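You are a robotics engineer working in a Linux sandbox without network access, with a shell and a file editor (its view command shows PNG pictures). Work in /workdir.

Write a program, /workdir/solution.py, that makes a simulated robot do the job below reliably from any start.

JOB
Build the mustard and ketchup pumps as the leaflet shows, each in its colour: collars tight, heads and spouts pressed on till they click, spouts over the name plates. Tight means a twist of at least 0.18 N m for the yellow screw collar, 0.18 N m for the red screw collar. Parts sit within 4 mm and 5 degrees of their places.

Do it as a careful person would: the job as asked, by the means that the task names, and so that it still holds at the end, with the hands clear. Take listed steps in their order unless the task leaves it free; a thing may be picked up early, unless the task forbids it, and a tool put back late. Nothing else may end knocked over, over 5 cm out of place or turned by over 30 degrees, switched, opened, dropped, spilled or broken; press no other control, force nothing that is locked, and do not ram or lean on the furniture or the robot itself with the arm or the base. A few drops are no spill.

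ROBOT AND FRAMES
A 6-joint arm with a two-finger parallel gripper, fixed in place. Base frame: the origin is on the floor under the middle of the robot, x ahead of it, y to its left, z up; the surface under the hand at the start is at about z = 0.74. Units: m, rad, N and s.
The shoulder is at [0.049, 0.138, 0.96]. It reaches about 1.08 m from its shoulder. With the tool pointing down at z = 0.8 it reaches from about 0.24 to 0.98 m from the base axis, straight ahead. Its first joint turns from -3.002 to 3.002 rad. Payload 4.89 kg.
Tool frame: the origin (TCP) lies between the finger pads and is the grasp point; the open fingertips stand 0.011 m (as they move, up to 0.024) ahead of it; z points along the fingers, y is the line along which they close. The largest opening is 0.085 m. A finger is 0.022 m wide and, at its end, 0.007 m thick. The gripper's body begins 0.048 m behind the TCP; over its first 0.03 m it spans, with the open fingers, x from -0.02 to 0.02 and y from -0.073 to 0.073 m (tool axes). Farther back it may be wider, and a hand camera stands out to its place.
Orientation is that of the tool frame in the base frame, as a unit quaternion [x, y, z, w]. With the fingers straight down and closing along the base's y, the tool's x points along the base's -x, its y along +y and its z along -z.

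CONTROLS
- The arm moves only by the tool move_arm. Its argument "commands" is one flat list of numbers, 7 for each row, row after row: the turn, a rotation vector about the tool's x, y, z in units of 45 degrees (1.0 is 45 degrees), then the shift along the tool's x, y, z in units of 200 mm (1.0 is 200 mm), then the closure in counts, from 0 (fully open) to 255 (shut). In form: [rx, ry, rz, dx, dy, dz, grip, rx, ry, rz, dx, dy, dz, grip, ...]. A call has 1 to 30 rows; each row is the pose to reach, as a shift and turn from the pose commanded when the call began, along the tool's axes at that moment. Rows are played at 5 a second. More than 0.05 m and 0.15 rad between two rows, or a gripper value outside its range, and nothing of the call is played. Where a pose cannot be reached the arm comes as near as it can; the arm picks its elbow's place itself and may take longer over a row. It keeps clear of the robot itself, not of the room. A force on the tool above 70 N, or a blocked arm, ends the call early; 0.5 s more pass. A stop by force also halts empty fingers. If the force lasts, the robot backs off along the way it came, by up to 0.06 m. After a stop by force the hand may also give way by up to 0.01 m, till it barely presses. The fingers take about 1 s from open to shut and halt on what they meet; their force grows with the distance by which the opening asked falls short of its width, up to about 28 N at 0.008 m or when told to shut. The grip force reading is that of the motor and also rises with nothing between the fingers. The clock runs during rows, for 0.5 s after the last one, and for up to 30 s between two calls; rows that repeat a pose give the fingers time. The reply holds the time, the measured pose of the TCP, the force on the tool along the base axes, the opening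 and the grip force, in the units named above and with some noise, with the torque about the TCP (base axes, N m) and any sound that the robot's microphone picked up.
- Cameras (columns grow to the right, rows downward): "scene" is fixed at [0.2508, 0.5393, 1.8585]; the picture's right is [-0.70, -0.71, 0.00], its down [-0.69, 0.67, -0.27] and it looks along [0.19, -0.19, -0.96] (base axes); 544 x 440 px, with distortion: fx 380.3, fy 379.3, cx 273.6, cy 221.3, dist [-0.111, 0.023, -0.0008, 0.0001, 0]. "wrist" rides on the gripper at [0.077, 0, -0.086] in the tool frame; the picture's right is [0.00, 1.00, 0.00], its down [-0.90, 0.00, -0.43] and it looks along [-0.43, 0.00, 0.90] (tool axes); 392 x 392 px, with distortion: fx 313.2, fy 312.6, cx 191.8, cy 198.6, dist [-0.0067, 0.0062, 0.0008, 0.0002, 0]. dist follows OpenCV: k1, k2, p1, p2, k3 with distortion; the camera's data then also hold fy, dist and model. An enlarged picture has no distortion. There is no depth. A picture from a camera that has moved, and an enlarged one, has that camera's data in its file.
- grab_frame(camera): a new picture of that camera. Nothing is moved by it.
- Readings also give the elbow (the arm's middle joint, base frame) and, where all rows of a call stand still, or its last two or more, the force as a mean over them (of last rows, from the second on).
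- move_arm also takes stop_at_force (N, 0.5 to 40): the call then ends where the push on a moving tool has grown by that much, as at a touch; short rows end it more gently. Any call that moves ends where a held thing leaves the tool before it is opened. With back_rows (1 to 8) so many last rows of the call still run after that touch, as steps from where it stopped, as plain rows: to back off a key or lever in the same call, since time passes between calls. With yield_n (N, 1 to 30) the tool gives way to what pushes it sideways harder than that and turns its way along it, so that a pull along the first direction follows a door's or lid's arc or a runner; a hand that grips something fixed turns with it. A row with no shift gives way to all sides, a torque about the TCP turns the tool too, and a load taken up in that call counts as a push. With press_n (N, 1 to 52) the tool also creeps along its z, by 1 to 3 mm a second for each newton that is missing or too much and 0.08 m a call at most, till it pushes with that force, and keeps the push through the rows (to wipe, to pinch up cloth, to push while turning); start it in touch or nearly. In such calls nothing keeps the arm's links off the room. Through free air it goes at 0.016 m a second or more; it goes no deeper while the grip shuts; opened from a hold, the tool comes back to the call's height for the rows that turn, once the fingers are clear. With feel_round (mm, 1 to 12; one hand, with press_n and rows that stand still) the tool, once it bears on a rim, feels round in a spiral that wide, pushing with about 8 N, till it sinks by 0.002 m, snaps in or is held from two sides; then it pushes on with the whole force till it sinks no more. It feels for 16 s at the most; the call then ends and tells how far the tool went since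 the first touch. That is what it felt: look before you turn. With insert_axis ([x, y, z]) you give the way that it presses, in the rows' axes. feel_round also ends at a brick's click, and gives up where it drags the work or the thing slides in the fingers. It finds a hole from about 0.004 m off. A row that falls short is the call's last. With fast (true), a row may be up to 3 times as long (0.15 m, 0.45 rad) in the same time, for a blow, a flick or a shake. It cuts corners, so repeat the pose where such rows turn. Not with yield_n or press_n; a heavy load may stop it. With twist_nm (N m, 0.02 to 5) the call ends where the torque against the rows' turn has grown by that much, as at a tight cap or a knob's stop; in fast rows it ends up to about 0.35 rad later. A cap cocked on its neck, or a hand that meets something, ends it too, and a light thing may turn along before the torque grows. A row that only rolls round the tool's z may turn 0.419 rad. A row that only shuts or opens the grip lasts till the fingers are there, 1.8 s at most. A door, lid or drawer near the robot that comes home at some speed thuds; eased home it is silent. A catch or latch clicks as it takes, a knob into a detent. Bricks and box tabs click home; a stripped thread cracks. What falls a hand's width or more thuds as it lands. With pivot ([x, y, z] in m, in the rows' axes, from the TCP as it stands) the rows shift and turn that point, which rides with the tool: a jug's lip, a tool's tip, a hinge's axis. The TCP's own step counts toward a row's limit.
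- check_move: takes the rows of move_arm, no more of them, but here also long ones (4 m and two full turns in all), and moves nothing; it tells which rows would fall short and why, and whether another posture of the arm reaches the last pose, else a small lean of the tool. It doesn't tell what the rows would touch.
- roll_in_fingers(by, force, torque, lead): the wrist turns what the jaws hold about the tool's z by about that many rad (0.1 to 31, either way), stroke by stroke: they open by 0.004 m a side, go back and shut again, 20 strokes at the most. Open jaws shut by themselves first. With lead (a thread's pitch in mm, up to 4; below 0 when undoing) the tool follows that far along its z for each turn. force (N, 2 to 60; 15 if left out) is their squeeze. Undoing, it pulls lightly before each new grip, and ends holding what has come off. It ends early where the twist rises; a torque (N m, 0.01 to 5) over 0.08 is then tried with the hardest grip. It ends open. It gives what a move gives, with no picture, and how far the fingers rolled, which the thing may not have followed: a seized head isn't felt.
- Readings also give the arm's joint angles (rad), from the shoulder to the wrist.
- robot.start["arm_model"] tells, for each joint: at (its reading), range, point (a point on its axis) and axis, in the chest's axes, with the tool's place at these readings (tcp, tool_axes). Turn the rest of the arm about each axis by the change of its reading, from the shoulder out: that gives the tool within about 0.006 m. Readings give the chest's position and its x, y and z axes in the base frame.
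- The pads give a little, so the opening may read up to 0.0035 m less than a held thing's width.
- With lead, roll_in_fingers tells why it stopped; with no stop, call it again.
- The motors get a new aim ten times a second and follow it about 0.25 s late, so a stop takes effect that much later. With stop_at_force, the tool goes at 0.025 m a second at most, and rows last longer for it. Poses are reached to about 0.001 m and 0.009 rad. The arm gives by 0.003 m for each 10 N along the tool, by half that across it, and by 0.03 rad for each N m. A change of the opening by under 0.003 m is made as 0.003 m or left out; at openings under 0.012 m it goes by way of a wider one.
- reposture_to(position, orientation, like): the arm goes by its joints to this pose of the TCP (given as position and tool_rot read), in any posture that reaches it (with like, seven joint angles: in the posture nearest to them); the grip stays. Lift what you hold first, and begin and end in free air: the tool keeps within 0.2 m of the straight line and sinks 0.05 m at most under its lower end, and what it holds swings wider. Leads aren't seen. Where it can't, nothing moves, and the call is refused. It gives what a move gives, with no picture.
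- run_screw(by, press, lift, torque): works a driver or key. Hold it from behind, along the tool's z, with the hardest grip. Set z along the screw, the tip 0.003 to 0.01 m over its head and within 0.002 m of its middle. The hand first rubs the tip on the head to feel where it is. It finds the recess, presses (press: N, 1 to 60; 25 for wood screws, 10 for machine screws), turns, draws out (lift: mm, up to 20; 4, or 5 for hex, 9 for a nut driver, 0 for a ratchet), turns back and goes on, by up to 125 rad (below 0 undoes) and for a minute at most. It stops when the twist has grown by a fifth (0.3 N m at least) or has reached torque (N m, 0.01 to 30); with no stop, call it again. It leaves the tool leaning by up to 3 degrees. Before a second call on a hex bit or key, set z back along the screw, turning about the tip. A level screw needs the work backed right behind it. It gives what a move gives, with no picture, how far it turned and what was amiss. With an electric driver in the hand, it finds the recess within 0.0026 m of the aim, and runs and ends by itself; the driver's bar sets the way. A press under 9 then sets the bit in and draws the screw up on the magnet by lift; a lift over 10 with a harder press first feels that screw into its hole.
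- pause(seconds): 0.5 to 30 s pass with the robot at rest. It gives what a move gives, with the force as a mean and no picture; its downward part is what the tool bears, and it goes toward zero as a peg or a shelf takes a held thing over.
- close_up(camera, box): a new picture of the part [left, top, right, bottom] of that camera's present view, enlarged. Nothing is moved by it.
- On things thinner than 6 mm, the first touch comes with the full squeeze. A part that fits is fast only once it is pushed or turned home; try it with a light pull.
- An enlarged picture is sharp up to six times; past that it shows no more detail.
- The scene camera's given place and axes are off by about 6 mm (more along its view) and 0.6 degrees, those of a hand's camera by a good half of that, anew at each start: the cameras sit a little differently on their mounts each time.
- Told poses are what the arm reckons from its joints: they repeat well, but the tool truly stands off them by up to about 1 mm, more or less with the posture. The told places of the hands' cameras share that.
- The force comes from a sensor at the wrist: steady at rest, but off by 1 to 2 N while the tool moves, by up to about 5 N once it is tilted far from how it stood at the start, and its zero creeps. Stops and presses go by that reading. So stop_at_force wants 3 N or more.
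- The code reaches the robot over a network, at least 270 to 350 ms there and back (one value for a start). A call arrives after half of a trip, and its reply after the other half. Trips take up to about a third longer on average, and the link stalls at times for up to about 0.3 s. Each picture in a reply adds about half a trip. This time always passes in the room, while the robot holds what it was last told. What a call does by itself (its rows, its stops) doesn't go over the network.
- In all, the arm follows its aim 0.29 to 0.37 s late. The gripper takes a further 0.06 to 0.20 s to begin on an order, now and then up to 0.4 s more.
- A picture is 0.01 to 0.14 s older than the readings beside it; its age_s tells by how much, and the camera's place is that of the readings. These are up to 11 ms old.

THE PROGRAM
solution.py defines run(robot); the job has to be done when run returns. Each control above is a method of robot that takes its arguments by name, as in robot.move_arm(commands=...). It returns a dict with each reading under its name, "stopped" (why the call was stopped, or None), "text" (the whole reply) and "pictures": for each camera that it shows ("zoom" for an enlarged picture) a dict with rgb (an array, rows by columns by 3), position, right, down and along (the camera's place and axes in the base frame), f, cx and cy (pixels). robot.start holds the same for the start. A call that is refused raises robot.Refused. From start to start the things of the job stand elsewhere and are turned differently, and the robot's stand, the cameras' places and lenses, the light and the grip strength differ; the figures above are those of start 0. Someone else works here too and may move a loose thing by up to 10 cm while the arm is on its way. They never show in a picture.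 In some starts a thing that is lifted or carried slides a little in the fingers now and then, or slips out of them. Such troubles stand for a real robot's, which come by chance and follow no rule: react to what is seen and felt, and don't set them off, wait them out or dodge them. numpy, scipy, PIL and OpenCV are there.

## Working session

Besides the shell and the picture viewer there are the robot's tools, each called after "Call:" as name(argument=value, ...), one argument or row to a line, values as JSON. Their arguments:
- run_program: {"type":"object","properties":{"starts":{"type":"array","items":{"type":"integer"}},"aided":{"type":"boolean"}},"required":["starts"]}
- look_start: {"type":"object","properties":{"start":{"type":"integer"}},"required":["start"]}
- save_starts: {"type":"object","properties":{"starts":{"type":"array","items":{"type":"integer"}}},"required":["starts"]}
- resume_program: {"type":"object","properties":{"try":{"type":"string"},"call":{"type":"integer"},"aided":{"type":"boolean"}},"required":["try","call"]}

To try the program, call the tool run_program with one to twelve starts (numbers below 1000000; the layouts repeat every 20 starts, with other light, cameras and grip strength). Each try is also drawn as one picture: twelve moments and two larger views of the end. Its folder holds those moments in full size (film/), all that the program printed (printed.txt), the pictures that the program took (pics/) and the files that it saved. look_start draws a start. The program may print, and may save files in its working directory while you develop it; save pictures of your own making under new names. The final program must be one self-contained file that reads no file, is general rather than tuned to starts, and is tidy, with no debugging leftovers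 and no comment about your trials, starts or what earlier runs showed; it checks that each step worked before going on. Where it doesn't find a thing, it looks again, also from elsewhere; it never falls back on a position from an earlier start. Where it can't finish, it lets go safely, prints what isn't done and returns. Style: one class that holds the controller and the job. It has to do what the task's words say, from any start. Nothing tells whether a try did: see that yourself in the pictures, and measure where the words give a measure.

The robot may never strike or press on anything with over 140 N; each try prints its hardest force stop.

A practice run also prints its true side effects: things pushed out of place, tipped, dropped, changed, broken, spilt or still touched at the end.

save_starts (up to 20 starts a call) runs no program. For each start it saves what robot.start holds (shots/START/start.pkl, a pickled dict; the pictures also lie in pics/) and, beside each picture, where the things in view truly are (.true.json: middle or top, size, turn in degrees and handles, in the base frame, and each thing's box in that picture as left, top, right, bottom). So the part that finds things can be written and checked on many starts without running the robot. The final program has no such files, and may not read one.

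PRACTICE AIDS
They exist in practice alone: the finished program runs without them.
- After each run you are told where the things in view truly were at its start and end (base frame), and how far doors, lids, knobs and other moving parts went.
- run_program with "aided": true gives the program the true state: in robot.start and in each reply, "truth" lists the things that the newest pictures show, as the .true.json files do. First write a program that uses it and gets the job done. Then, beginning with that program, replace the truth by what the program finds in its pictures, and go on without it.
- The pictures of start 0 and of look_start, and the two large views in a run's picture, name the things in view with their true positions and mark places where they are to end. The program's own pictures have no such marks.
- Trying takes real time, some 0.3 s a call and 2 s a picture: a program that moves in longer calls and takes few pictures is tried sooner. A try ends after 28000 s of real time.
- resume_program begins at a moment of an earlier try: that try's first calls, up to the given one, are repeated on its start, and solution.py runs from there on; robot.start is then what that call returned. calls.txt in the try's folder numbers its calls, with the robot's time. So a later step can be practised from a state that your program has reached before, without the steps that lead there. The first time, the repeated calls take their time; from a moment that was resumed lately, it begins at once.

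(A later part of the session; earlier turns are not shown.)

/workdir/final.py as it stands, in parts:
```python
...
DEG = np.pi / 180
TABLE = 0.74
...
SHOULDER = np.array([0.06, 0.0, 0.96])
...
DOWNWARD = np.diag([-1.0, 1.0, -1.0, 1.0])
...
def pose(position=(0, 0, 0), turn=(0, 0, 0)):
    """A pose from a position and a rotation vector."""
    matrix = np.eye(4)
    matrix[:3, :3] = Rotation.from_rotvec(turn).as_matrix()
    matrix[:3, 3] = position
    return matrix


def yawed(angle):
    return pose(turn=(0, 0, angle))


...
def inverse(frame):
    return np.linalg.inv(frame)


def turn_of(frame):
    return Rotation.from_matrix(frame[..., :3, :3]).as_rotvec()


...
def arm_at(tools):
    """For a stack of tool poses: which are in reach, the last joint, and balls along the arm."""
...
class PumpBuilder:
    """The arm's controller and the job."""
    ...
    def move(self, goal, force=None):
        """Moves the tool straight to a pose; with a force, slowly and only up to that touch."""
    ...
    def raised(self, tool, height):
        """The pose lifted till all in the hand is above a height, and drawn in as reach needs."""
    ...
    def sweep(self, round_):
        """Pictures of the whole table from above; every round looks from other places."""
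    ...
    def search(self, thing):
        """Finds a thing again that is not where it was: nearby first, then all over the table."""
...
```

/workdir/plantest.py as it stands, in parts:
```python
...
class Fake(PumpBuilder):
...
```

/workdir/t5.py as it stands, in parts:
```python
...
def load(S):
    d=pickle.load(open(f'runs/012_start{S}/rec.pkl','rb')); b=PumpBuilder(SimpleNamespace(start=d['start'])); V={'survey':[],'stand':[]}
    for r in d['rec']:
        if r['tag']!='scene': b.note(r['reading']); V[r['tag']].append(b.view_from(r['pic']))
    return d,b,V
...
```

```bash
cd /workdir; cat runs/015_start0/log.txt | cut -c1-220; cat runs/015_start8/log.txt | cut -c1-220
```

```text
[37 54s 47r]  detect stand None 12 [0.29] (array([0.54, 0.31, 0.74]), 'truth_err [ 2.95 -1.76  0.  ] yaw 0.1 tilt 0.0/0')
[37 54s 58r]  detect leaflet None 12 [0.11, 0.09, 0.07] (array([0.9 , 0.29, 0.74]), 'truth_err [ 4.04 -2.26 -1.  ] yaw -0.6 tilt 0.0/0')
[52 93s 85r]   fit stand v13 m=0.77 paint=0.68  d [-2.5  1.1  0. ] [ 0.    0.   -0.19] truth_err [ 0.45 -0.66  0.  ] yaw -0.1 tilt 0.0/0 [ 3.96 -0.4  -0.79  0.16 -0.27  0.24]
[52 93s 86r]   fit leaflet v1 m=0.37 paint=0.75  d [-2.57 -0.64  0.  ] [0.   0.   0.09] truth_err [ 1.47 -2.9  -1.  ] yaw -0.5 tilt 0.0/0 
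[52 93s 89r]  detect block None 12 [0.3, 0.24, 0.02] (array([0.69, 0.07, 0.74]), 'truth_err [ 0.67 -1.68 -0.  ] yaw -0.3 tilt 0.0/0')
[52 93s 92r]  detect block None 12 [0.24, 0.02, 0.02] (array([0.72, 0.52, 0.74]), 'truth_err [ 0.67 -2.32 -0.  ] yaw 0.6 tilt 0.0/0')
[52 93s 96r]  detect well None 12 [0.31, 0.23, 0.01] (array([0.59, 0.48, 0.74]), 'truth_err [ 2.15 -0.84  0.5 ] yaw 0.0 tilt 0.0/0')
[52 93s 101r]  detect well None 12 [0.23, 0.01, 0.01] (array([0.52, 0.16, 0.74]), 'truth_err [ 0.58 -1.08  0.5 ] yaw 0.5 tilt 0.0/0')
[52 93s 108r]  detect barrel None 12 [0.23, 0.17, 0.02] (array([0.4 , 0.52, 0.74]), 'truth_err [ 0.67 -1.48  0.5 ] yaw 0.0 tilt 0.0/0')
[52 93s 114r]  detect barrel None 12 [0.17, 0.02, 0.02] (array([0.7 , 0.32, 0.74]), 'truth_err [ 2.4 -1.5  0.5] yaw 0.0 tilt 0.0/0')
[52 93s 123r]  detect plate yellow 12 [0.37, 0.06, 0.04] (array([0.37, 0.73, 0.74]), 'truth_err [ 1.22 -0.54 -1.  ] yaw 0.1 tilt 0.0/0')
[52 93s 133r]  detect plate red 12 [0.29, 0.05, 0.05] (array([ 0.46, -0.13,  0.74]), 'truth_err [ 0.11 -0.84 -1.  ] yaw -0.1 tilt 0.0/0')
[52 93s 140r]  detect collar yellow 12 [0.3, 0.05] (array([0.71, 0.7 , 0.74]), 'truth_err [ 1.28 -0.71  0.  ] yaw 0.0 tilt 0.0/0')
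[52 93s 145r]  detect collar red 12 [0.3, 0.04] (array([0.52, 0.03, 0.74]), 'truth_err [-0.07 -2.44  0.  ] yaw 0.0 tilt 0.0/0')
[52 93s 148r]  detect head yellow 12 [0.43, 0.11, 0.11] (array([0.63, 0.57, 0.74]), 'truth_err [ 1.04 -1.82  0.  ] yaw -0.0 tilt 0.0/0')
[52 93s 152r]  detect head red 12 [0.37, 0.08, 0.06] (array([ 0.67, -0.12,  0.74]), 'truth_err [ 0.38 -3.32  0.  ] yaw -0.0 tilt 0.0/0')
[52 93s 153r]  detect plunger yellow 12 [0.13] None
[88 179s 202r]  detect plunger yellow 24 [0.13] None
[126 241s 242r]  detect plunger yellow 36 [0.15] (array([0.72, 0.52, 0.75]), 'truth_err [ 0.91 -0.96 -1.01] yaw 0.0 tilt 0.8/0')
[126 241s 242r]  detect plunger red 36 [] None
[127 246s 244r] END
[37 54s 49r]  detect stand None 12 [0.19, 0.01] (array([0.79, 0.19, 0.74]), 'truth_err [-5.01  0.31  0.  ] yaw -0.1 tilt 0.0/0')
[37 54s 60r]  detect leaflet None 12 [0.17, 0.13, 0.1] (array([1.04, 0.21, 0.74]), 'truth_err [-0.62  0.32 -1.  ] yaw 0.7 tilt 0.0/0')
[52 94s 86r]   fit stand v13 m=0.85 paint=0.70  d [4.84 1.81 0.  ] [ 0.    0.   -0.19] truth_err [-0.17  2.12  0.  ] yaw -0.3 tilt 0.0/0 [-0.09  2.73  3.82 -0.11  0.24  0.36]
[52 94s 87r]   fit leaflet v1 m=0.71 paint=0.86  d [2.72 1.35 0.  ] [ 0.    0.   -0.22] truth_err [ 2.1   1.67 -1.  ] yaw 0.5 tilt 0.0/0 
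[52 94s 90r]  detect block None 12 [0.3, 0.28, 0.14] (array([0.85, 0.48, 0.74]), 'truth_err [-0.28  1.31  0.  ] yaw -0.3 tilt 0.0/0')
[52 94s 93r]  detect block None 12 [0.28, 0.14, 0.02] (array([ 0.82, -0.08,  0.74]), 'truth_err [-0.13  0.57  0.  ] yaw -0.1 tilt 0.0/0')
[52 94s 97r]  detect well None 12 [0.37, 0.29, 0.04] (array([0.53, 0.01, 0.74]), 'truth_err [0.42 0.77 0.5 ] yaw -0.5 tilt 0.0/0')
[52 94s 100r]  detect well None 12 [0.29, 0.04, 0.05] (array([0.57, 0.34, 0.74]), 'truth_err [0.07 1.48 0.5 ] yaw -0.3 tilt 0.0/0')
[52 94s 106r]  detect barrel None 12 [0.23, 0.16, 0.09] (array([ 0.96, -0.05,  0.74]), 'truth_err [0.67 0.96 0.5 ] yaw 0.0 tilt 0.0/0')
[52 94s 111r]  detect barrel None 12 [0.16, 0.09, 0.07] (array([0.75, 0.46, 0.74]), 'truth_err [-0.46  0.9   0.5 ] yaw 0.0 tilt 0.0/0')
[52 94s 122r]  detect plate yellow 12 [0.25, 0.03, 0.03] (array([0.86, 0.7 , 0.74]), 'truth_err [ 0.45  1.35 -1.  ] yaw -0.3 tilt 0.0/0')
[52 94s 133r]  detect plate red 12 [0.43, 0.06, 0.06] (array([ 0.65, -0.05,  0.74]), 'truth_err [-0.06  0.86 -1.  ] yaw 0.3 tilt 0.0/0')
[52 94s 137r]  detect collar yellow 12 [0.41, 0.04] (array([0.55, 0.46, 0.74]), 'truth_err [-0.12  1.34  0.  ] yaw -0.0 tilt 0.0/0')
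[52 94s 141r]  detect collar red 12 [0.3, 0.04] (array([ 0.61, -0.2 ,  0.74]), 'truth_err [0.16 1.11 0.  ] yaw 0.0 tilt 0.0/0')
[52 94s 147r]  detect head yellow 12 [0.46, 0.1, 0.06] (array([0.65, 0.41, 0.74]), 'truth_err [-0.23  1.41  0.  ] yaw -0.0 tilt 0.0/0')
[52 94s 152r]  detect head red 12 [0.53, 0.07, 0.05] (array([0.56, 0.1 , 0.74]), 'truth_err [-0.66  1.46  0.  ] yaw 0.0 tilt 0.0/0')
[52 94s 153r]  detect plunger yellow 12 [0.55] (array([0.85, 0.48, 0.75]), 'truth_err [-0.26  1.2  -1.  ] yaw -0.0 tilt 0.5/0')
[52 94s 154r]  detect plunger red 12 [0.26] (array([ 0.82, -0.08,  0.75]), 'truth_err [ 0.22  0.74 -1.  ] yaw 0.0 tilt 0.3/0')
[52 94s 156r]  detect spout yellow 12 [0.4, 0.54] (array([0.84, 0.56, 0.75]), 'truth_err [ 0.16  1.91 -1.49] yaw 0.2 tilt 1.2/2')
[52 94s 156r]  detect spout red 12 [] None
[88 179s 204r]  detect spout red 24 [0.19] (array([ 0.83, -0.16,  0.75]), 'truth_err [ 0.15  1.41 -1.58] yaw 0.0 tilt 1.4/2')
[88 179s 204r] STEP well yellow
[88 179s 204r]  hold cost 0.91 centre [ 0.  0. 85.] tilt 0 roll -1.02 at [0.569, 0.344, 0.834]
[94 190s 209r]   fit well v30 m=0.80 paint=0.60  d [-0.37  0.44 -0.1 ] [-0.02 -0.01 -0.23] truth_err [-0.31  1.94  0.4 ] yaw -0.6 tilt 0.0/0 
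[98 196s 213r]   fit well v31 m=0.75 paint=0.53  d [-0.23  0.12 -0.06] [ 0.03 -0.01  0.06] truth_err [-0.55  2.03  0.34] yaw -0.5 tilt 0.0/0 
[105 210s 224r]   fit well v32 m=0.75 paint=0.95 hand d [1.97 0.4  0.37] [ 0.06 -0.32  0.08] truth_err [ 0.54  1.03 -0.62] yaw 0.3 tilt 0.3/0 
[105 210s 225r]   fit stand v32 m=0.91 paint=0.73  d [-0.52  0.14  0.06] [ 0.    0.07 -0.02] truth_err [-0.65  2.26  0.06] yaw -0.3 tilt 0.1/0 
[110 219s 234r]  insert True [0 0] dz 0.2 w 56.0
[114 224s 238r]   fit well v33 m=0.82 paint=0.96  d [-0.02  0.18 -0.79] [-0.15  0.11 -0.13] truth_err [ 0.78  0.7  -0.11] yaw -0.2 tilt 0.3/0 
[114 224s 238r] STEP well red
[114 224s 238r]  hold cost 0.95 centre [ 0.  0. 85.] tilt 0 roll 1.60 at [0.525, 0.006, 0.834]
[120 232s 242r]   fit well v34 m=0.84 paint=0.64  d [ 0.06 -0.34 -0.15] [ 0.04 -0.01 -0.17] truth_err [0.47 0.39 0.35] yaw -0.6 tilt 0.0/0 
[124 238s 246r]   fit well v35 m=0.78 paint=0.59  d [ 0.32 -0.29  0.02] [-0.03  0.02 -0.01] truth_err [0.81 0.12 0.38] yaw -0.6 tilt 0.0/0 
[131 250s 256r]   fit well v36 m=0.78 paint=0.91 hand d [-0.2   0.51  0.33] [ 0.02 -0.08 -0.2 ] truth_err [0.32 0.33 0.02] yaw -0.2 tilt 0.2/0 
[131 250s 257r]   fit stand v36 m=0.90 paint=0.77  d [ 0.48 -0.14  0.02] [ 0.08 -0.03  0.03] truth_err [-0.19  2.08  0.08] yaw -0.3 tilt 0.1/0 
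[135 259s 264r]  insert True [0 0] dz 0.1 w 56.0
[139 263s 268r]   fit well v37 m=0.84 paint=0.95  d [-0.1   0.16 -0.8 ] [-0.14 -0.09  0.28] truth_err [ 0.48  1.18 -0.18] yaw -0.3 tilt 0.2/0 
[139 263s 268r] STEP plate yellow
[139 263s 268r] TROUBLE RuntimeError: the plate cannot be reached
[140 265s 269r] TROUBLE RuntimeError: the plate cannot be reached
[141 267s 270r] TROUBLE RuntimeError: the plate cannot be reached
[142 268s 271r] TROUBLE RuntimeError: the plate cannot be reached
[143 270s 272r] TROUBLE RuntimeError: the plate cannot be reached
[144 271s 273r] TROUBLE RuntimeError: the plate cannot be reached
[146 273s 274r] END
```

```bash
cd /workdir; cat runs/015_start13/calls.txt | cut -c1-600; ls runs/015_start13; python3 - <<'E'
import pickle
for s in range(20):
    d=pickle.load(open(f'shots/{s}/start.pkl','rb')); print(s,d['position'],d['tool_rot'],d['joint angles'],d['chest position'])
E
```

```text
1 1.5 s move_arm
2 3.1 s move_arm
3 4.3 s move_arm
calls.txt
film
film.png
log.txt
pics
printed.txt
rec.pkl
solution.py
0 [0.5325, 0.1734, 1.0183] [0.0, 1.0, 0.0, 0.0] [0.082, 0.031, 0.0, 1.862, 1.894, 1.571, 0.082] [0.0001, 0.0001, 0.96]
1 [0.5624, -0.3145, 1.0047] [0.0, 1.0, 0.0, 0.0] [-0.787, 0.251, 0.0, 1.642, 1.895, 1.571, -0.787] [-0.0002, 0.0001, 0.96]
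2 [0.3677, 0.3488, 1.0592] [0.001, 1.0, 0.0, 0.0] [0.555, -0.089, 0.0, 1.869, 1.78, 1.571, 0.557] [0.0001, 0.0001, 0.96]
3 [0.4116, -0.1346, 1.0655] [0.0, 1.0, 0.0, 0.0] [-0.73, -0.326, 0.0, 2.039, 1.712, 1.571, -0.73] [-0.0, -0.0001, 0.96]
4 [0.6049, -0.0705, 1.0377] [0.0, 1.0, 0.0, 0.0] [-0.375, 0.129, 0.0, 1.705, 1.834, 1.571, -0.375] [0.0, 0.0002, 0.96]
5 [0.5354, 0.1648, 1.0984] [0.0, 1.0, 0.0, 0.0] [0.065, -0.01, 0.0, 1.695, 1.684, 1.571, 0.063] [-0.0002, 0.0001, 0.9599]
6 [0.5303, 0.1814, 1.0863] [0.0, 1.0, 0.0, 0.0] [0.099, -0.005, 0.0, 1.721, 1.717, 1.571, 0.099] [-0.0, -0.0, 0.9601]
7 [0.528, -0.2924, 1.0956] [0.001, 1.0, 0.002, -0.001] [-0.805, 0.11, 0.0, 1.574, 1.681, 1.569, -0.803] [0.0001, 0.0001, 0.9601]
8 [0.5289, 0.218, 1.0152] [0.0, 1.0, 0.0, 0.0] [0.173, 0.066, 0.0, 1.834, 1.901, 1.571, 0.173] [-0.0002, 0.0001, 0.96]
9 [0.5267, 0.27, 1.0487] [0.0, 1.0, 0.0, 0.001] [0.274, 0.096, 0.0, 1.712, 1.81, 1.571, 0.274] [0.0001, 0.0, 0.96]
10 [0.496, -0.3679, 1.0569] [0.001, 1.0, 0.0, 0.0] [-0.937, 0.168, 0.0, 1.609, 1.777, 1.571, -0.937] [-0.0001, 0.0, 0.96]
11 [0.5962, 0.1998, 1.0907] [0.0, 1.0, 0.0, -0.001] [0.12, 0.159, 0.0, 1.531, 1.689, 1.571, 0.12] [-0.0001, 0.0002, 0.96]
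12 [0.3283, 0.4567, 1.0236] [0.0, 1.0, 0.0, -0.001] [0.784, 0.091, 0.0, 1.784, 1.874, 1.569, 0.784] [-0.0, -0.0001, 0.96]
13 [0.1935, 0.4122, 1.0069] [0.0, 1.0, 0.0, 0.0] [0.944, -0.134, 0.0, 2.049, 1.916, 1.571, 0.944] [0.0001, 0.0002, 0.96]
14 [0.6236, 0.1429, 1.0782] [-0.001, 1.0, 0.0, -0.001] [0.016, 0.185, 0.0, 1.532, 1.717, 1.571, 0.014] [-0.0, -0.0, 0.9601]
15 [0.4085, -0.3161, 1.1015] [0.0, 1.0, 0.0, 0.0] [-1.025, -0.091, 0.0, 1.763, 1.672, 1.571, -1.025] [-0.0001, -0.0, 0.9601]
16 [0.5948, 0.1262, 1.015] [0.001, 1.0, 0.0, 0.0] [-0.014, 0.143, 0.0, 1.747, 1.892, 1.571, -0.012] [-0.0001, -0.0001, 0.9599]
17 [0.6319, -0.0184, 1.0931] [0.0, 1.0, 0.0, 0.0] [-0.269, 0.159, 0.0, 1.527, 1.684, 1.571, -0.269] [0.0002, 0.0001, 0.96]
18 [0.521, 0.308, 1.0312] [0.0, 1.0, 0.0, 0.001] [0.346, 0.143, 0.0, 1.705, 1.85, 1.571, 0.346] [-0.0002, -0.0001, 0.96]
19 [0.3134, 0.314, 1.0153] [0.0, 1.0, 0.0, 0.0] [0.553, -0.222, 0.0, 2.096, 1.874, 1.571, 0.555] [-0.0001, 0.0, 0.96]
```

View /workdir/runs/015_start1/film.png

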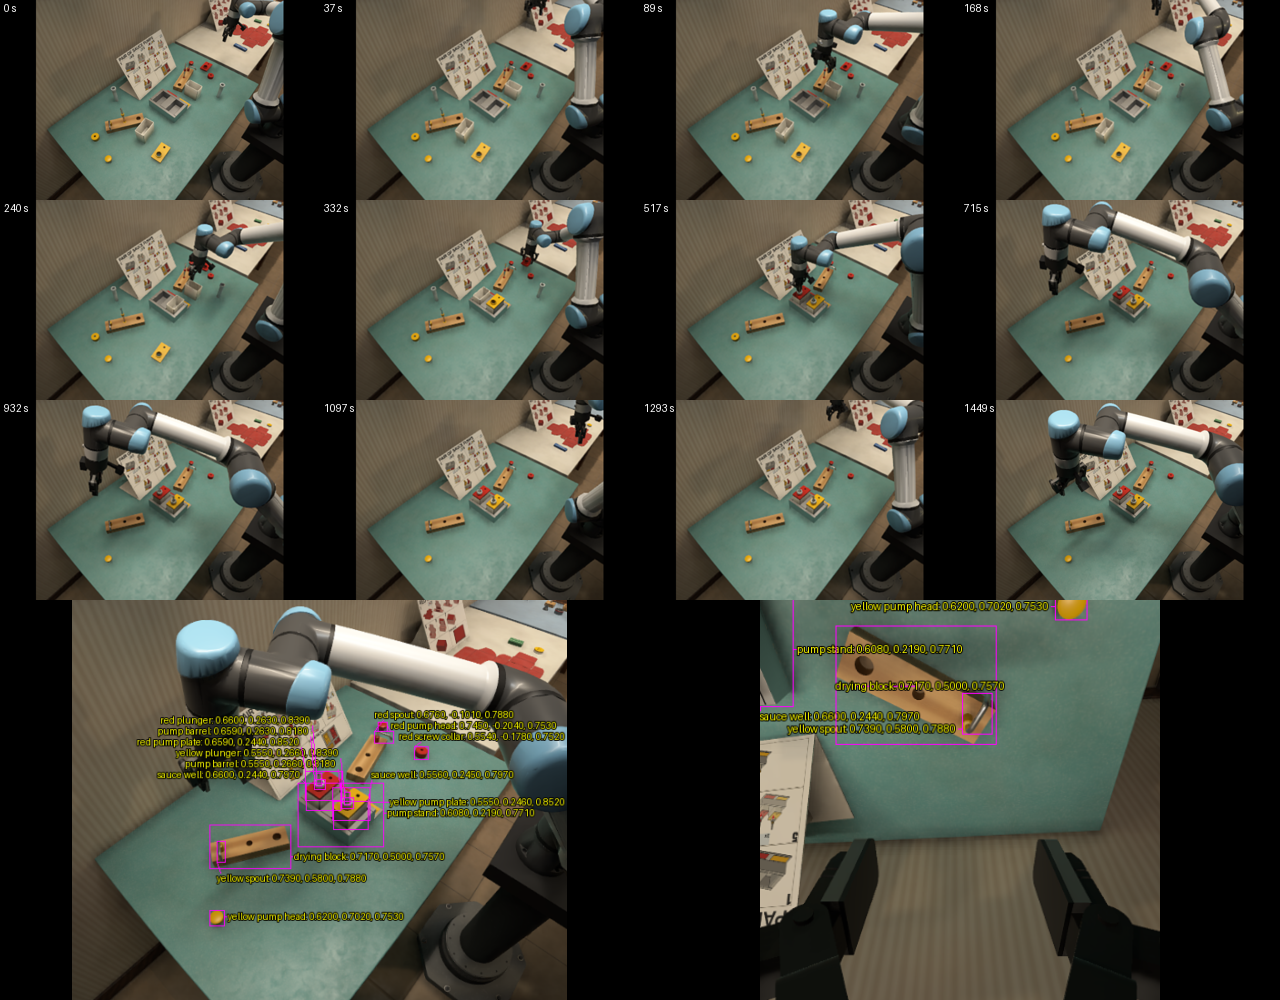

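```bash
cd /workdir; cat > t6.py <<'E'
import sys,pickle
exec(open('plantest.py').read().split("for S in")[0])
d=pickle.load(open('shots/13/start.pkl','rb')); b=Fake(SimpleNamespace(start=d)); b.rows=b.calls=0
op=b.play
def play(poses,**o):
    a=arm_at(poses)
    print('play',len(poses)); 
    for p,r in zip(poses,a.roll): print('  ',p[:3,3],turn_of(inverse(DOWNWARD)@p)/DEG,round(r,2))
    r=op(poses,**o)
    if b.calls>=2: raise SystemExit
    return r
b.play=play
b.move(b.raised(b.tool,TABLE+.36)); b.sweep(0)
E
python3 t6.py; cat base.py | head -80
```

```text
play 3
   [0.19 0.41 1.04] [ 0. -0.  0.] 0.94
   [0.19 0.41 1.08] [ 0. -0.  0.] 0.94
   [0.19 0.41 1.11] [ 0. -0.  0.] 0.94
play 12
   [0.2  0.38 1.11] [0.17 0.63 1.51] 0.9
   [0.21 0.36 1.11] [0.3  1.26 3.02] 0.86
   [0.22 0.33 1.11] [0.41 1.9  4.53] 0.8
   [0.23 0.3  1.12] [0.48 2.54 6.04] 0.74
   [0.24 0.27 1.12] [0.52 3.19 7.56] 0.67
   [0.25 0.24 1.12] [0.52 3.83 9.07] 0.59
   [0.26 0.21 1.12] [ 0.5   4.47 10.58] 0.51
   [0.27 0.19 1.12] [ 0.44  5.1  12.1 ] 0.42
   [0.28 0.16 1.12] [ 0.35  5.73 13.62] 0.32
   [0.29 0.13 1.12] [ 0.23  6.35 15.13] 0.23
   [0.3  0.1  1.12] [ 0.08  6.95 16.65] 0.15
   [0.31 0.07 1.12] [-0.11  7.55 18.18] 0.06
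import numpy as np, pickle, os, time, cv2
from scipy.spatial.transform import Rotation as Rot
np.set_printoptions(precision=4, suppress=True, linewidth=200)
def down(yaw):
    """tool down; yaw 0: camera on the robot's side"""
    return Rot.from_euler('z', yaw).as_matrix() @ np.diag([-1., 1, -1])
class Dev:
    def __init__(s, robot):
        s.r = robot; s.last = robot.start; s.grip = 0; s.sync(); s.truth = {}
        s.note(robot.start)
    def note(s, r):
        for t in r.get('truth', []):
            s.truth.setdefault(t['name'], [])
            L = s.truth[t['name']]
            L[:] = [u for u in L if np.linalg.norm(np.subtract(u['centre'], t['centre'])) > 0.03 and t['name'] in ('sauce well','pump barrel','drying block')] + [t]
    def sync(s):
        s.p = np.array(s.last['position']); s.R = Rot.from_quat(s.last['tool_rot']).as_matrix()
    def rows(s, p, R, grip, step=0.045, astep=0.14):
        d = s.R.T @ (p - s.p); w = Rot.from_matrix(s.R.T @ R).as_rotvec()
        n = int(max(1, np.ceil(np.linalg.norm(d)/step), np.ceil(np.linalg.norm(w)/astep)))
        return n, d, w
    def go(s, p=None, R=None, grip=None, step=0.045, hold=0, show=False, **kw):
        p = s.p if p is None else np.array(p, float); R = s.R if R is None else R
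        if grip is not None: s.grip = grip
        while True:
            n, d, w = s.rows(p, R, grip, step)
            m = min(n, 30 - hold)
            c = []
            for k in list(range(1, m+1)) + [m]*hold:
                c += list(w*k/n/(np.pi/4)) + list(d*k/n/0.2) + [s.grip]
            r = s.r.move_arm(commands=[float(x) for x in c], **kw); s.last = r; s.note(r)
            s.p = s.p + s.R @ d*m/n; s.R = s.R @ Rot.from_rotvec(w*m/n).as_matrix()
            if show: print('  >>', r['text'].replace('\n', ' | '))
            if 'out of reach' in r['text']: raise RuntimeError(r['text'])
            if r['stopped']:
                if not show: print('stopped', r['stopped'])
                s.sync(); return r
            if m == n: return r
    def aim(s, target, yaw, pitch, dist):
        """camera at dist from target, looking along heading yaw, pitch below horizontal"""
        a = np.array([np.cos(pitch)*np.cos(yaw), np.cos(pitch)*np.sin(yaw), -np.sin(pitch)])
        R = Rot.from_euler('z', yaw).as_matrix() @ Rot.from_euler('y', pitch - np.radians(64.54)).as_matrix() @ np.diag([-1., 1, -1])
        p = np.array(target) - a*dist - R @ np.array([0.077, 0, -0.086])
        return p, R
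    def zoom_at(s, P, half):
        c = s.p + s.R @ np.array([0.077, 0, -0.086])
        ax = s.R @ np.array([[0,1,0],[-0.903,0,-0.43],[-0.43,0,0.903]]).T
        q = ax.T @ (np.array(P) - c)
        u, v = 191.8 + 313*q[0]/q[2], 198.6 + 313*q[1]/q[2]; h = min(195, max(33, 313*half/q[2]))
        u = np.clip(u, h, 392-h); v = np.clip(v, h, 392-h)
        r = s.r.close_up(camera='wrist', box=[int(u-h), int(v-h), int(u+h), int(v+h)]); s.note(r)
        return r
R0 = np.array([[-1.,0,0],[0,0,1],[0,1,0]])
def rx(a): c,s=np.cos(a),np.sin(a); return np.array([[1,0,0],[0,c,-s],[0,s,c]])
def ry(a): c,s=np.cos(a),np.sin(a); return np.array([[c,0,s],[0,1,0],[-s,0,c]])
def rz(a): c,s=np.cos(a),np.sin(a); return np.array([[c,-s,0],[s,c,0],[0,0,1]])
def ik(p, R):
    W = np.array(p) - 0.242*R[:,2] - [0.06,0,0.96]
    r = np.hypot(W[0],W[1])
    if r < 0.14: return None
    q1 = np.arctan2(W[1],W[0]) - np.arcsin(0.134/r)
    W = rz(-q1) @ W; R1 = rz(-q1) @ R; z = R1[:,2]
    q5 = np.arccos(z[1]); ph = np.arctan2(-z[0], -z[2])
    x, h = W[0]-0.1*np.cos(ph), W[2]+0.1*np.sin(ph)
    c = (x*x+h*h-0.425**2-0.392**2)/(2*0.425*0.392)
    if c > np.cos(0.1) or c < np.cos(2.6): return None
    q3 = np.arccos(c); q2 = np.arctan2(x,h) - np.arctan2(0.392*np.sin(q3), 0.425+0.392*c)
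    M = rx(q5) @ ry(-ph) @ R1 @ R0.T
    return np.array([q1,q2,q3,q2+q3-ph,q5,np.arctan2(M[0,2],M[0,0])])
```

```bash
cd /workdir; cat final.py > solution.py; cat >> solution.py <<'E'
class Spy:
    def __init__(s,r): s.r=r; s.start=r.start; s.n=0
    def move_arm(s,**k):
        s.n+=1
        c=s.r.check_move(commands=k['commands']); print('CHECK',c['text'], {a:b for a,b in c.items() if a not in('text','pictures')})
        r=s.r.move_arm(**k); print('MOVE',r['text'])
        if s.n==2: raise KeyError
        return r
def run(robot):
    try: PumpBuilder(Spy(robot)).run()
    except KeyError: pass
E
```

```text
(no output)
```

Call:
run_program(
  starts=[13],
  aided=true,
)

```text
start 13: the program ran to its end; ended at 4 s after 4 calls; force stops 0; side effects: none; picture: runs/016_start13/film.png
truly, at the start (base frame, m): pump stand middle [0.567, 0.277, 0.771], turned 178.0 degrees; sauce well middle [0.497, 0.452, 0.787], turned -120.0 degrees; yellow pump plate middle [0.622, 0.453, 0.755], turned 176.0 degrees; pump barrel middle [0.743, 0.326, 0.799], turned -165.0 degrees; yellow plunger middle [0.826, 0.504, 0.822], turned -80.0 degrees; sauce well middle [0.52, 0.08, 0.787], turned -162.0 degrees; red pump plate middle [0.644, 0.027, 0.755], turned 125.0 degrees; pump barrel middle [0.875, 0.035, 0.799], turned 3.0 degrees; red plunger middle [0.788, 0.043, 0.822], turned -95.0 degrees; yellow screw collar middle [0.515, 0.73, 0.752], turned 170.0 degrees; yellow pump head middle [0.524, 0.572, 0.753], turned 157.0 degrees; yellow spout middle [0.788, 0.579, 0.788], turned -80.0 degrees; red screw collar middle [0.751, -0.144, 0.752], turned -94.0 degrees; red pump head middle [0.552, -0.109, 0.753], turned 91.0 degrees; red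 spout middle [0.757, -0.035, 0.788], turned -95.0 degrees
truly, at the end (base frame, m): pump stand middle [0.567, 0.277, 0.771], turned 178.0 degrees; sauce well middle [0.497, 0.452, 0.787], turned -120.0 degrees; yellow pump plate middle [0.622, 0.453, 0.755], turned 176.0 degrees; pump barrel middle [0.743, 0.326, 0.799], turned -165.0 degrees; yellow plunger middle [0.826, 0.504, 0.822], turned -80.0 degrees; sauce well middle [0.52, 0.08, 0.787], turned -162.0 degrees; red pump plate middle [0.644, 0.027, 0.755], turned 125.0 degrees; pump barrel middle [0.875, 0.035, 0.799], turned 3.0 degrees; red plunger middle [0.788, 0.043, 0.822], turned -95.0 degrees; yellow screw collar middle [0.515, 0.73, 0.752], turned 170.0 degrees; yellow pump head middle [0.524, 0.572, 0.753], turned 157.0 degrees; yellow spout middle [0.788, 0.579, 0.788], turned -80.0 degrees; red screw collar middle [0.751, -0.144, 0.752], turned -94.0 degrees; red pump head middle [0.552, -0.109, 0.753], turned 91.0 degrees; red spout middle [0.757, -0.035, 0.788], turned -95.0 degrees
 0, 'foot_top_z': [0.74, 0.835]}, {'name': 'yellow pump plate', 'centre': [0.622, 0.453, 0.755], 'size': [0.058, 0.098, 0.03], 'yaw': 176.0, 'tilt': 0, 'foot_top_z': [0.74, 0.77]}, {'name': 'pump barrel', 'centre': [0.743, 0.326, 0.799], 'size': [0.033, 0.033, 0.119], 'yaw': -165.0, 'tilt': 0, 'foot_top_z': [0.74, 0.859]}, {'name': 'yellow plunger', 'centre': [0.826, 0.504, 0.822], 'size': [0.017, 0.017, 0.152], 'yaw': -80.0, 'tilt': 0, 'foot_top_z': [0.746, 0.898]}, {'name': 'sauce well', 'centre': [0.52, 0.08, 0.787], 'size': [0.056, 0.096, 0.095], 'yaw': -162.0, 'tilt': 0, 'foot_top_z': [0.74, 0.835]}, {'name': 'red pump plate', 'centre': [0.644, 0.027, 0.755], 'size': [0.058, 0.098, 0.03], 'yaw': 125.0, 'tilt':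 0, 'foot_top_z': [0.74, 0.77]}, {'name': 'pump barrel', 'centre': [0.875, 0.035, 0.799], 'size': [0.033, 0.033, 0.119], 'yaw': 3.0, 'tilt': 0, 'foot_top_z': [0.74, 0.859]}, {'name': 'red plunger', 'centre': [0.788, 0.043, 0.822], 'size': [0.017, 0.017, 0.152], 'yaw': -95.0, 'tilt': 0, 'foot_top_z': [0.746, 0.898]}, {'name': 'yellow screw collar', 'centre': [0.515, 0.73, 0.752], 'size': [0.044, 0.044, 0.024], 'yaw': 170.0, 'tilt': 0, 'foot_top_z': [0.74, 0.764]}, {'name': 'yellow pump head', 'centre': [0.524, 0.572, 0.753], 'size': [0.035, 0.035, 0.026], 'yaw': 157.0, 'tilt': 0, 'foot_top_z': [0.74, 0.766]}, {'name': 'yellow spout', 'centre': [0.788, 0.579, 0.788], 'size': [0.018, 0.066, 0.076], 'yaw': -80.0, 'tilt': 2, 'foot_top_z': [0.749, 0.827]}, {'name': 'red screw collar', 'centre': [0.751, -0.144, 0.752], 'size': [0.044, 0.044, 0.024], 'yaw': -94.0, 'tilt': 0, 'foot_top_z': [0.74, 0.764]}, {'name': 'red pump head', 'centre': [0.552, -0.109, 0.753], 'size': [0.035, 0.035, 0.026], 'yaw': 91.0, 'tilt': 0, 'foot_top_z': [0.74, 0.766]}, {'name': 'red spout', 'centre': [0.757, -0.035, 0.788], 'size': [0.018, 0.066, 0.076], 'yaw': -95.0, 'tilt': 2, 'foot_top_z': [0.749, 0.827]}]}
MOVE t: 3.7
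position: [0.2112, 0.3578, 1.1134]
tool_rot: [0.024, 1.0, -0.001, -0.011]
contact_force: [-0.9, 0.8, 0.2]
wrist_torque: [-0.08, -0.11, -0.01]
grip_width: 0.0853
gripper_force: 0.0
joint angles: [0.81, -0.297, 0.0, 1.892, 1.578, 1.559, 0.859]
elbow: [-0.031, -0.085, 1.366]
out of reach, approached as far as the arm can: row 3 (row 3: the arm would meet the robot's body; short by 0.032 m and 0.035 rad)
joints allow a turn about the tool's z of: [2.094, -3.84]
chest position: [0.0001, 0.0002, 0.96]
chest axes: [[1.0, 0.0, 0.0], [0.0, 1.0, 0.0], [0.0, 0.0, 1.0]]
```

```bash
cd /workdir; cat final.py > solution.py; cat >> solution.py <<'E'
def run(robot):
    b=PumpBuilder(robot); f=open('log.txt','w')
    for hd in (-70,-45,-20,0,20,45,60,80):
        for z in (0.8,0.95,1.12,1.25):
            a=np.radians(hd); P=[pose(SHOULDER*(1,1,0)+[r*np.cos(a),r*np.sin(a),z])@yawed(a-0.3)@DOWNWARD for r in np.arange(0.56,0.17,-0.02)]
            P=np.array(P); st=inverse(b.tool)@P
            rows=np.c_[turn_of(st)/(45*DEG),st[:,:3,3]/0.2,np.zeros(len(st))]
            try: t=robot.check_move(commands=rows.ravel().tolist())['text']
            except robot.Refused as e: t='REF '+str(e)
            print(hd,z,''.join('.' if k else 'x' for k in arm_at(P).in_reach),t.replace('\n',' | ')[:400],file=f,flush=True)
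E
```

```text
(no output)
```

Call:
run_program(
  starts=[13],
)

```text
start 13: the program ran to its end; ended at 10 s after 32 calls; force stops 0; side effects: none; picture: runs/017_start13/film.png
truly, at the start (base frame, m): pump stand middle [0.567, 0.277, 0.771], turned 178.0 degrees; sauce well middle [0.497, 0.452, 0.787], turned -120.0 degrees; yellow pump plate middle [0.622, 0.453, 0.755], turned 176.0 degrees; pump barrel middle [0.743, 0.326, 0.799], turned -165.0 degrees; yellow plunger middle [0.826, 0.504, 0.822], turned -80.0 degrees; sauce well middle [0.52, 0.08, 0.787], turned -162.0 degrees; red pump plate middle [0.644, 0.027, 0.755], turned 125.0 degrees; pump barrel middle [0.875, 0.035, 0.799], turned 3.0 degrees; red plunger middle [0.788, 0.043, 0.822], turned -95.0 degrees; yellow screw collar middle [0.515, 0.73, 0.752], turned 170.0 degrees; yellow pump head middle [0.524, 0.572, 0.753], turned 157.0 degrees; yellow spout middle [0.788, 0.579, 0.788], turned -80.0 degrees; red screw collar middle [0.751, -0.144, 0.752], turned -94.0 degrees; red pump head middle [0.552, -0.109, 0.753], turned 91.0 degrees; red spout middle [0.757, -0.035, 0.788], turned -95.0 degrees
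truly, at the end (base frame, m): pump stand middle [0.567, 0.277, 0.771], turned 178.0 degrees; sauce well middle [0.497, 0.452, 0.787], turned -120.0 degrees; yellow pump plate middle [0.622, 0.453, 0.755], turned 176.0 degrees; pump barrel middle [0.743, 0.326, 0.799], turned -165.0 degrees; yellow plunger middle [0.826, 0.504, 0.822], turned -80.0 degrees; sauce well middle [0.52, 0.08, 0.787], turned -162.0 degrees; red pump plate middle [0.644, 0.027, 0.755], turned 125.0 degrees; pump barrel middle [0.875, 0.035, 0.799], turned 3.0 degrees; red plunger middle [0.788, 0.043, 0.822], turned -95.0 degrees; yellow screw collar middle [0.515, 0.73, 0.752], turned 170.0 degrees; yellow pump head middle [0.524, 0.572, 0.753], turned 157.0 degrees; yellow spout middle [0.788, 0.579, 0.788], turned -80.0 degrees; red screw collar middle [0.751, -0.144, 0.752], turned -94.0 degrees; red pump head middle [0.552, -0.109, 0.753], turned 91.0 degrees; red spout middle [0.757, -0.035, 0.788], turned -95.0 degrees
```

```bash
cd /workdir; cat runs/017_start13/log.txt | cut -c1-330
```

```text
-70 0.8 ...........xxxxxxxxx would fall short: row 1, 2, 3, 4, 5, 6, 7, 8, 9, 10, 11, 12, 13, 14, 15, 16, 17, 18, 19, 20 (row 1: the arm would meet the robot's body; short by 0.892 m and 1.396 rad; no clear posture reaches the last pose from here)
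-70 0.95 .................xxx would fall short: row 1, 2, 3, 4, 5, 6, 7, 8, 9, 10, 11, 12, 13, 14, 15, 16, 17, 18, 19, 20 (row 1: the arm would meet the robot's body; short by 0.878 m and 1.414 rad; another posture of the arm reaches the last pose)
-70 1.12 .................xxx would fall short: row 1, 2, 3, 4, 5, 6, 7, 8, 9, 10, 11, 12, 13, 14, 15, 16, 17, 18, 19, 20 (row 1: the arm would meet the robot's body; short by 0.886 m and 1.431 rad; another posture of the arm reaches the last pose)
-70 1.25 .................xxx would fall short: row 1, 2, 3, 4, 5, 6, 7, 8, 9, 10, 11, 12, 13, 14, 15, 16, 17, 18, 19, 20 (row 1: the arm would meet the robot's body; short by 0.912 m and 1.414 rad; another posture of the arm reaches the last pose)
-45 0.8 ...........xxxxxxxxx would fall short: row 1, 2, 3, 4, 5, 6, 7, 8, 9, 10, 11, 12, 13, 14, 15, 16, 17, 18, 19, 20 (row 1: the arm would meet the robot's body; short by 0.77 m and 0.96 rad; no clear posture reaches the last pose from here; it does with the tool turned by [0.157, 0.506, 0.0] rad about the base axes)
-45 0.95 .................xxx would fall short: row 1, 2, 3, 4, 5, 6, 7, 8, 9, 10, 11, 12, 13, 14, 15, 16, 17, 18, 19, 20 (row 1: the arm would meet the robot's body; short by 0.766 m and 0.977 rad; another posture of the arm reaches the last pose)
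-45 1.12 .................xxx would fall short: row 1, 2, 3, 4, 5, 6, 7, 8, 9, 10, 11, 12, 13, 14, 15, 16, 17, 18, 19, 20 (row 1: the arm would meet the robot's body; short by 0.78 m and 0.977 rad; another posture of the arm reaches the last pose)
-45 1.25 .................xxx would fall short: row 1, 2, 3, 4, 5, 6, 7, 8, 9, 10, 11, 12, 13, 14, 15, 16, 17, 18, 19, 20 (row 1: the arm would meet the robot's body; short by 0.81 m and 0.995 rad; another posture of the arm reaches the last pose)
-20 0.8 ...........xxxxxxxxx would fall short: row 16, 17, 18, 19, 20 (row 16: the arm would meet the robot's body; short by 0.005 m and 0.0 rad; no clear posture reaches the last pose from here; it does with the tool turned by [-0.209, 0.157, 0.0] rad about the base axes)
-20 0.95 .................xxx every row is in reach
-20 1.12 .................xxx every row is in reach
-20 1.25 .................xxx every row is in reach
0 0.8 ...........xxxxxxxxx would fall short: row 16, 17, 18, 19, 20 (row 16: the arm would meet the robot's body; short by 0.005 m and 0.0 rad; no clear posture reaches the last pose from here; it does with the tool turned by [-0.244, 0.07, 0.0] rad about the base axes)
0 0.95 .................xxx every row is in reach
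0 1.12 .................xxx every row is in reach
0 1.25 .................xxx every row is in reach
20 0.8 ...........xxxxxxxxx would fall short: row 16, 17, 18, 19, 20 (row 16: the arm would meet the robot's body; short by 0.005 m and 0.0 rad; no clear posture reaches the last pose from here; it does with the tool turned by [-0.262, -0.017, 0.0] rad about the base axes)
20 0.95 .................xxx every row is in reach
20 1.12 .................xxx every row is in reach
20 1.25 .................xxx every row is in reach
45 0.8 ...........xxxxxxxxx would fall short: row 16, 17, 18, 19, 20 (row 16: the arm would meet the robot's body; short by 0.004 m and 0.0 rad; no clear posture reaches the last pose from here; it does with the tool turned by [-0.227, -0.122, 0.0] rad about the base axes)
45 0.95 .................xxx every row is in reach
45 1.12 .................xxx every row is in reach
45 1.25 .................xxx every row is in reach
60 0.8 ...........xxxxxxxxx would fall short: row 16, 17, 18, 19, 20 (row 16: the arm would meet the robot's body; short by 0.004 m and 0.0 rad; no clear posture reaches the last pose from here; it does with the tool turned by [-0.192, -0.175, 0.0] rad about the base axes)
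60 0.95 .................xxx would fall short: row 13, 14, 15, 16, 17, 18, 19, 20 (row 13: the arm would meet the robot's body; short by 0.013 m and 0.0 rad; another posture of the arm reaches the last pose)
60 1.12 .................xxx would fall short: row 11, 12, 13, 14, 15, 16, 17, 18, 19, 20 (row 11: the arm would meet the robot's body; short by 0.019 m and 0.0 rad; another posture of the arm reaches the last pose)
60 1.25 .................xxx would fall short: row 12, 13, 14, 15, 16, 17, 18, 19, 20 (row 12: the arm would meet the robot's body; short by 0.011 m and 0.0 rad; another posture of the arm reaches the last pose)
80 0.8 ...........xxxxxxxxx would fall short: row 16, 17, 18, 19, 20 (row 16: the arm would meet the robot's body; short by 0.004 m and 0.0 rad; no clear posture reaches the last pose from here; it does with the tool turned by [-0.122, -0.227, 0.0] rad about the base axes)
80 0.95 .................xxx would fall short: row 12, 13, 14, 15, 16, 17, 18, 19, 20 (row 12: the arm would meet the robot's body; short by 0.019 m and 0.0 rad; another posture of the arm reaches the last pose)
80 1.12 .................xxx would fall short: row 10, 11, 12, 13, 14, 15, 16, 17, 18, 19, 20 (row 10: the arm would meet the robot's body; short by 0.02 m and 0.0 rad; another posture of the arm reaches the last pose)
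80 1.25 .................xxx would fall short: row 11, 12, 13, 14, 15, 16, 17, 18, 19, 20 (row 11: the arm would meet the robot's body; short by 0.021 m and 0.0 rad; another posture of the arm reaches the last pose)
```

```bash
cd /workdir; cat final.py > solution.py; cat >> solution.py <<'E'
import re
def lean_of(T):
    a=arm_at(T[None]); e=a.balls[0,11]-a.balls[0,0]; return a.balls[0,12], a.balls[0,11]
def run(robot):
    b=PumpBuilder(robot); f=open('log.txt','w'); a0=np.arctan2(*(b.tool[:3,3]-SHOULDER)[1::-1])
    print(robot.start['pictures']['scene']['position'],file=f)
    at=lambda a,r,z: pose(SHOULDER*(1,1,0)+[r*np.cos(a),r*np.sin(a),z])@yawed(a-0.3)@DOWNWARD
    for hd in (-75,-60,-45,-30,-15,0,15,30,45,60,75,90,105):
        for z in (1.12,):
            a=np.radians(hd); P=[at(a0+(a-a0)*s,0.7,1.1) for s in (0,.33,.66,1)]+[at(a,r,z) for r in np.arange(0.5,0.17,-0.015)]
            P=np.array(P); st=inverse(b.tool)@P
            rows=np.c_[turn_of(st)/(45*DEG),st[:,:3,3]/0.2,np.zeros(len(st))]
            try: t=robot.check_move(commands=rows.ravel().tolist())['text']
            except robot.Refused as e: t='REF '+str(e)
            m=re.search(r'\(row (\d+): ([^;]*)',t)
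            if m:
                k=int(m[1])-1; print(hd,z,'row',k,'r',round(0.5-0.015*(k-4),3),m[2],np.round(lean_of(P[k]),3).tolist(),file=f,flush=True)
            else: print(hd,z,t[:30],file=f,flush=True)
E
```

```text
(no output)
```

Call:
run_program(
  starts=[13,0,1],
  aided=true,
)

```text
start 13: the program ran to its end; ended at 4 s after 13 calls; force stops 0; side effects: none; picture: runs/018_start13/film.png
truly, at the start (base frame, m): pump stand middle [0.567, 0.277, 0.771], turned 178.0 degrees; sauce well middle [0.497, 0.452, 0.787], turned -120.0 degrees; yellow pump plate middle [0.622, 0.453, 0.755], turned 176.0 degrees; pump barrel middle [0.743, 0.326, 0.799], turned -165.0 degrees; yellow plunger middle [0.826, 0.504, 0.822], turned -80.0 degrees; sauce well middle [0.52, 0.08, 0.787], turned -162.0 degrees; red pump plate middle [0.644, 0.027, 0.755], turned 125.0 degrees; pump barrel middle [0.875, 0.035, 0.799], turned 3.0 degrees; red plunger middle [0.788, 0.043, 0.822], turned -95.0 degrees; yellow screw collar middle [0.515, 0.73, 0.752], turned 170.0 degrees; yellow pump head middle [0.524, 0.572, 0.753], turned 157.0 degrees; yellow spout middle [0.788, 0.579, 0.788], turned -80.0 degrees; red screw collar middle [0.751, -0.144, 0.752], turned -94.0 degrees; red pump head middle [0.552, -0.109, 0.753], turned 91.0 degrees; red spout middle [0.757, -0.035, 0.788], turned -95.0 degrees
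truly, at the end (base frame, m): pump stand middle [0.567, 0.277, 0.771], turned 178.0 degrees; sauce well middle [0.497, 0.452, 0.787], turned -120.0 degrees; yellow pump plate middle [0.622, 0.453, 0.755], turned 176.0 degrees; pump barrel middle [0.743, 0.326, 0.799], turned -165.0 degrees; yellow plunger middle [0.826, 0.504, 0.822], turned -80.0 degrees; sauce well middle [0.52, 0.08, 0.787], turned -162.0 degrees; red pump plate middle [0.644, 0.027, 0.755], turned 125.0 degrees; pump barrel middle [0.875, 0.035, 0.799], turned 3.0 degrees; red plunger middle [0.788, 0.043, 0.822], turned -95.0 degrees; yellow screw collar middle [0.515, 0.73, 0.752], turned 170.0 degrees; yellow pump head middle [0.524, 0.572, 0.753], turned 157.0 degrees; yellow spout middle [0.788, 0.579, 0.788], turned -80.0 degrees; red screw collar middle [0.751, -0.144, 0.752], turned -94.0 degrees; red pump head middle [0.552, -0.109, 0.753], turned 91.0 degrees; red spout middle [0.757, -0.035, 0.788], turned -95.0 degrees

start 0: the program ran to its end; ended at 5 s after 13 calls; force stops 0; side effects: none; picture: runs/018_start0/film.png
truly, at the start (base frame, m): pump stand middle [0.541, 0.315, 0.771], turned -178.0 degrees; sauce well middle [0.585, 0.481, 0.787], turned -82.0 degrees; yellow pump plate middle [0.372, 0.731, 0.755], turned 85.0 degrees; pump barrel middle [0.395, 0.526, 0.799], turned -110.0 degrees; yellow plunger middle [0.72, 0.525, 0.822], turned -102.0 degrees; sauce well middle [0.524, 0.16, 0.787], turned -71.0 degrees; red pump plate middle [0.457, -0.126, 0.755], turned 81.0 degrees; pump barrel middle [0.697, 0.317, 0.799], turned -55.0 degrees; red plunger middle [0.693, 0.076, 0.822], turned -101.0 degrees; yellow screw collar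 middle [0.709, 0.701, 0.752], turned -114.0 degrees; yellow pump head middle [0.627, 0.567, 0.753], turned 128.0 degrees; yellow spout middle [0.712, 0.609, 0.788], turned -102.0 degrees; red screw collar middle [0.517, 0.037, 0.752], turned 117.0 degrees; red spout middle [0.653, 0.003, 0.788], turned -101.0 degrees; drying block middle [0.693, 0.076, 0.757], turned -101.0 degrees; pump leaflet middle [0.895, 0.297, 0.873], turned -91.0 degrees
truly, at the end (base frame, m): pump stand middle [0.541, 0.315, 0.771], turned -178.0 degrees; sauce well middle [0.585, 0.481, 0.787], turned -82.0 degrees; yellow pump plate middle [0.372, 0.731, 0.755], turned 85.0 degrees; pump barrel middle [0.395, 0.526, 0.799], turned -110.0 degrees; yellow plunger middle [0.72, 0.525, 0.822], turned -102.0 degrees; sauce well middle [0.524, 0.16, 0.787], turned -71.0 degrees; red pump plate middle [0.457, -0.126, 0.755], turned 81.0 degrees; pump barrel middle [0.697, 0.317, 0.799], turned -55.0 degrees; red plunger middle [0.693, 0.076, 0.822], turned -101.0 degrees; yellow screw collar middle [0.709, 0.701, 0.752], turned -114.0 degrees; yellow pump head middle [0.627, 0.567, 0.753], turned 128.0 degrees; yellow spout middle [0.712, 0.609, 0.788], turned -102.0 degrees; red screw collar middle [0.517, 0.037, 0.752], turned 117.0 degrees; red spout middle [0.653, 0.003, 0.788], turned -101.0 degrees; drying block middle [0.693, 0.076, 0.757], turned -101.0 degrees; pump leaflet middle [0.895, 0.297, 0.873], turned -91.0 degrees

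start 1: the program ran to its end; ended at 5 s after 13 calls; force stops 0; side effects: none; picture: runs/018_start1/film.png
truly, at the start (base frame, m): pump stand middle [0.608, 0.219, 0.771], turned 0.0 degrees; sauce well middle [0.58, 0.471, 0.787], turned -171.0 degrees; yellow pump plate middle [0.445, 0.497, 0.755], turned 7.0 degrees; pump barrel middle [0.897, 0.414, 0.799], turned 104.0 degrees; yellow plunger middle [0.717, 0.5, 0.822], turned -122.0 degrees; sauce well middle [0.558, 0.056, 0.787], turned 92.0 degrees; red pump plate middle [0.636, -0.25, 0.755], turned 4.0 degrees; pump barrel middle [0.416, -0.045, 0.799], turned -76.0 degrees; red plunger middle [0.68, -0.018, 0.822], turned -76.0 degrees; yellow screw collar middle [0.775, 0.671, 0.752], turned 23.0 degrees; yellow pump head middle [0.62, 0.702, 0.753], turned 128.0 degrees; yellow spout middle [0.739, 0.58, 0.788], turned -122.0 degrees; red screw collar middle [0.554, -0.178, 0.752], turned 8.0 degrees; red pump head middle [0.745, -0.204, 0.753], turned 16.0 degrees; red spout middle [0.676, -0.101, 0.788], turned -76.0 degrees; drying block middle [0.68, -0.018, 0.757], turned -76.0 degrees
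truly, at the end (base frame, m): pump stand middle [0.608, 0.219, 0.771], turned 0.0 degrees; sauce well middle [0.58, 0.471, 0.787], turned -171.0 degrees; yellow pump plate middle [0.445, 0.497, 0.755], turned 7.0 degrees; pump barrel middle [0.897, 0.414, 0.799], turned 104.0 degrees; yellow plunger middle [0.717, 0.5, 0.822], turned -122.0 degrees; sauce well middle [0.558, 0.056, 0.787], turned 92.0 degrees; red pump plate middle [0.636, -0.25, 0.755], turned 4.0 degrees; pump barrel middle [0.416, -0.045, 0.799], turned -76.0 degrees; red plunger middle [0.68, -0.018, 0.822], turned -76.0 degrees; yellow screw collar middle [0.775, 0.671, 0.752], turned 23.0 degrees; yellow pump head middle [0.62, 0.702, 0.753], turned 128.0 degrees; yellow spout middle [0.739, 0.58, 0.788], turned -122.0 degrees; red screw collar middle [0.554, -0.178, 0.752], turned 8.0 degrees; red pump head middle [0.745, -0.204, 0.753], turned 16.0 degrees; red spout middle [0.676, -0.101, 0.788], turned -76.0 degrees; drying block middle [0.68, -0.018, 0.757], turned -76.0 degrees
```

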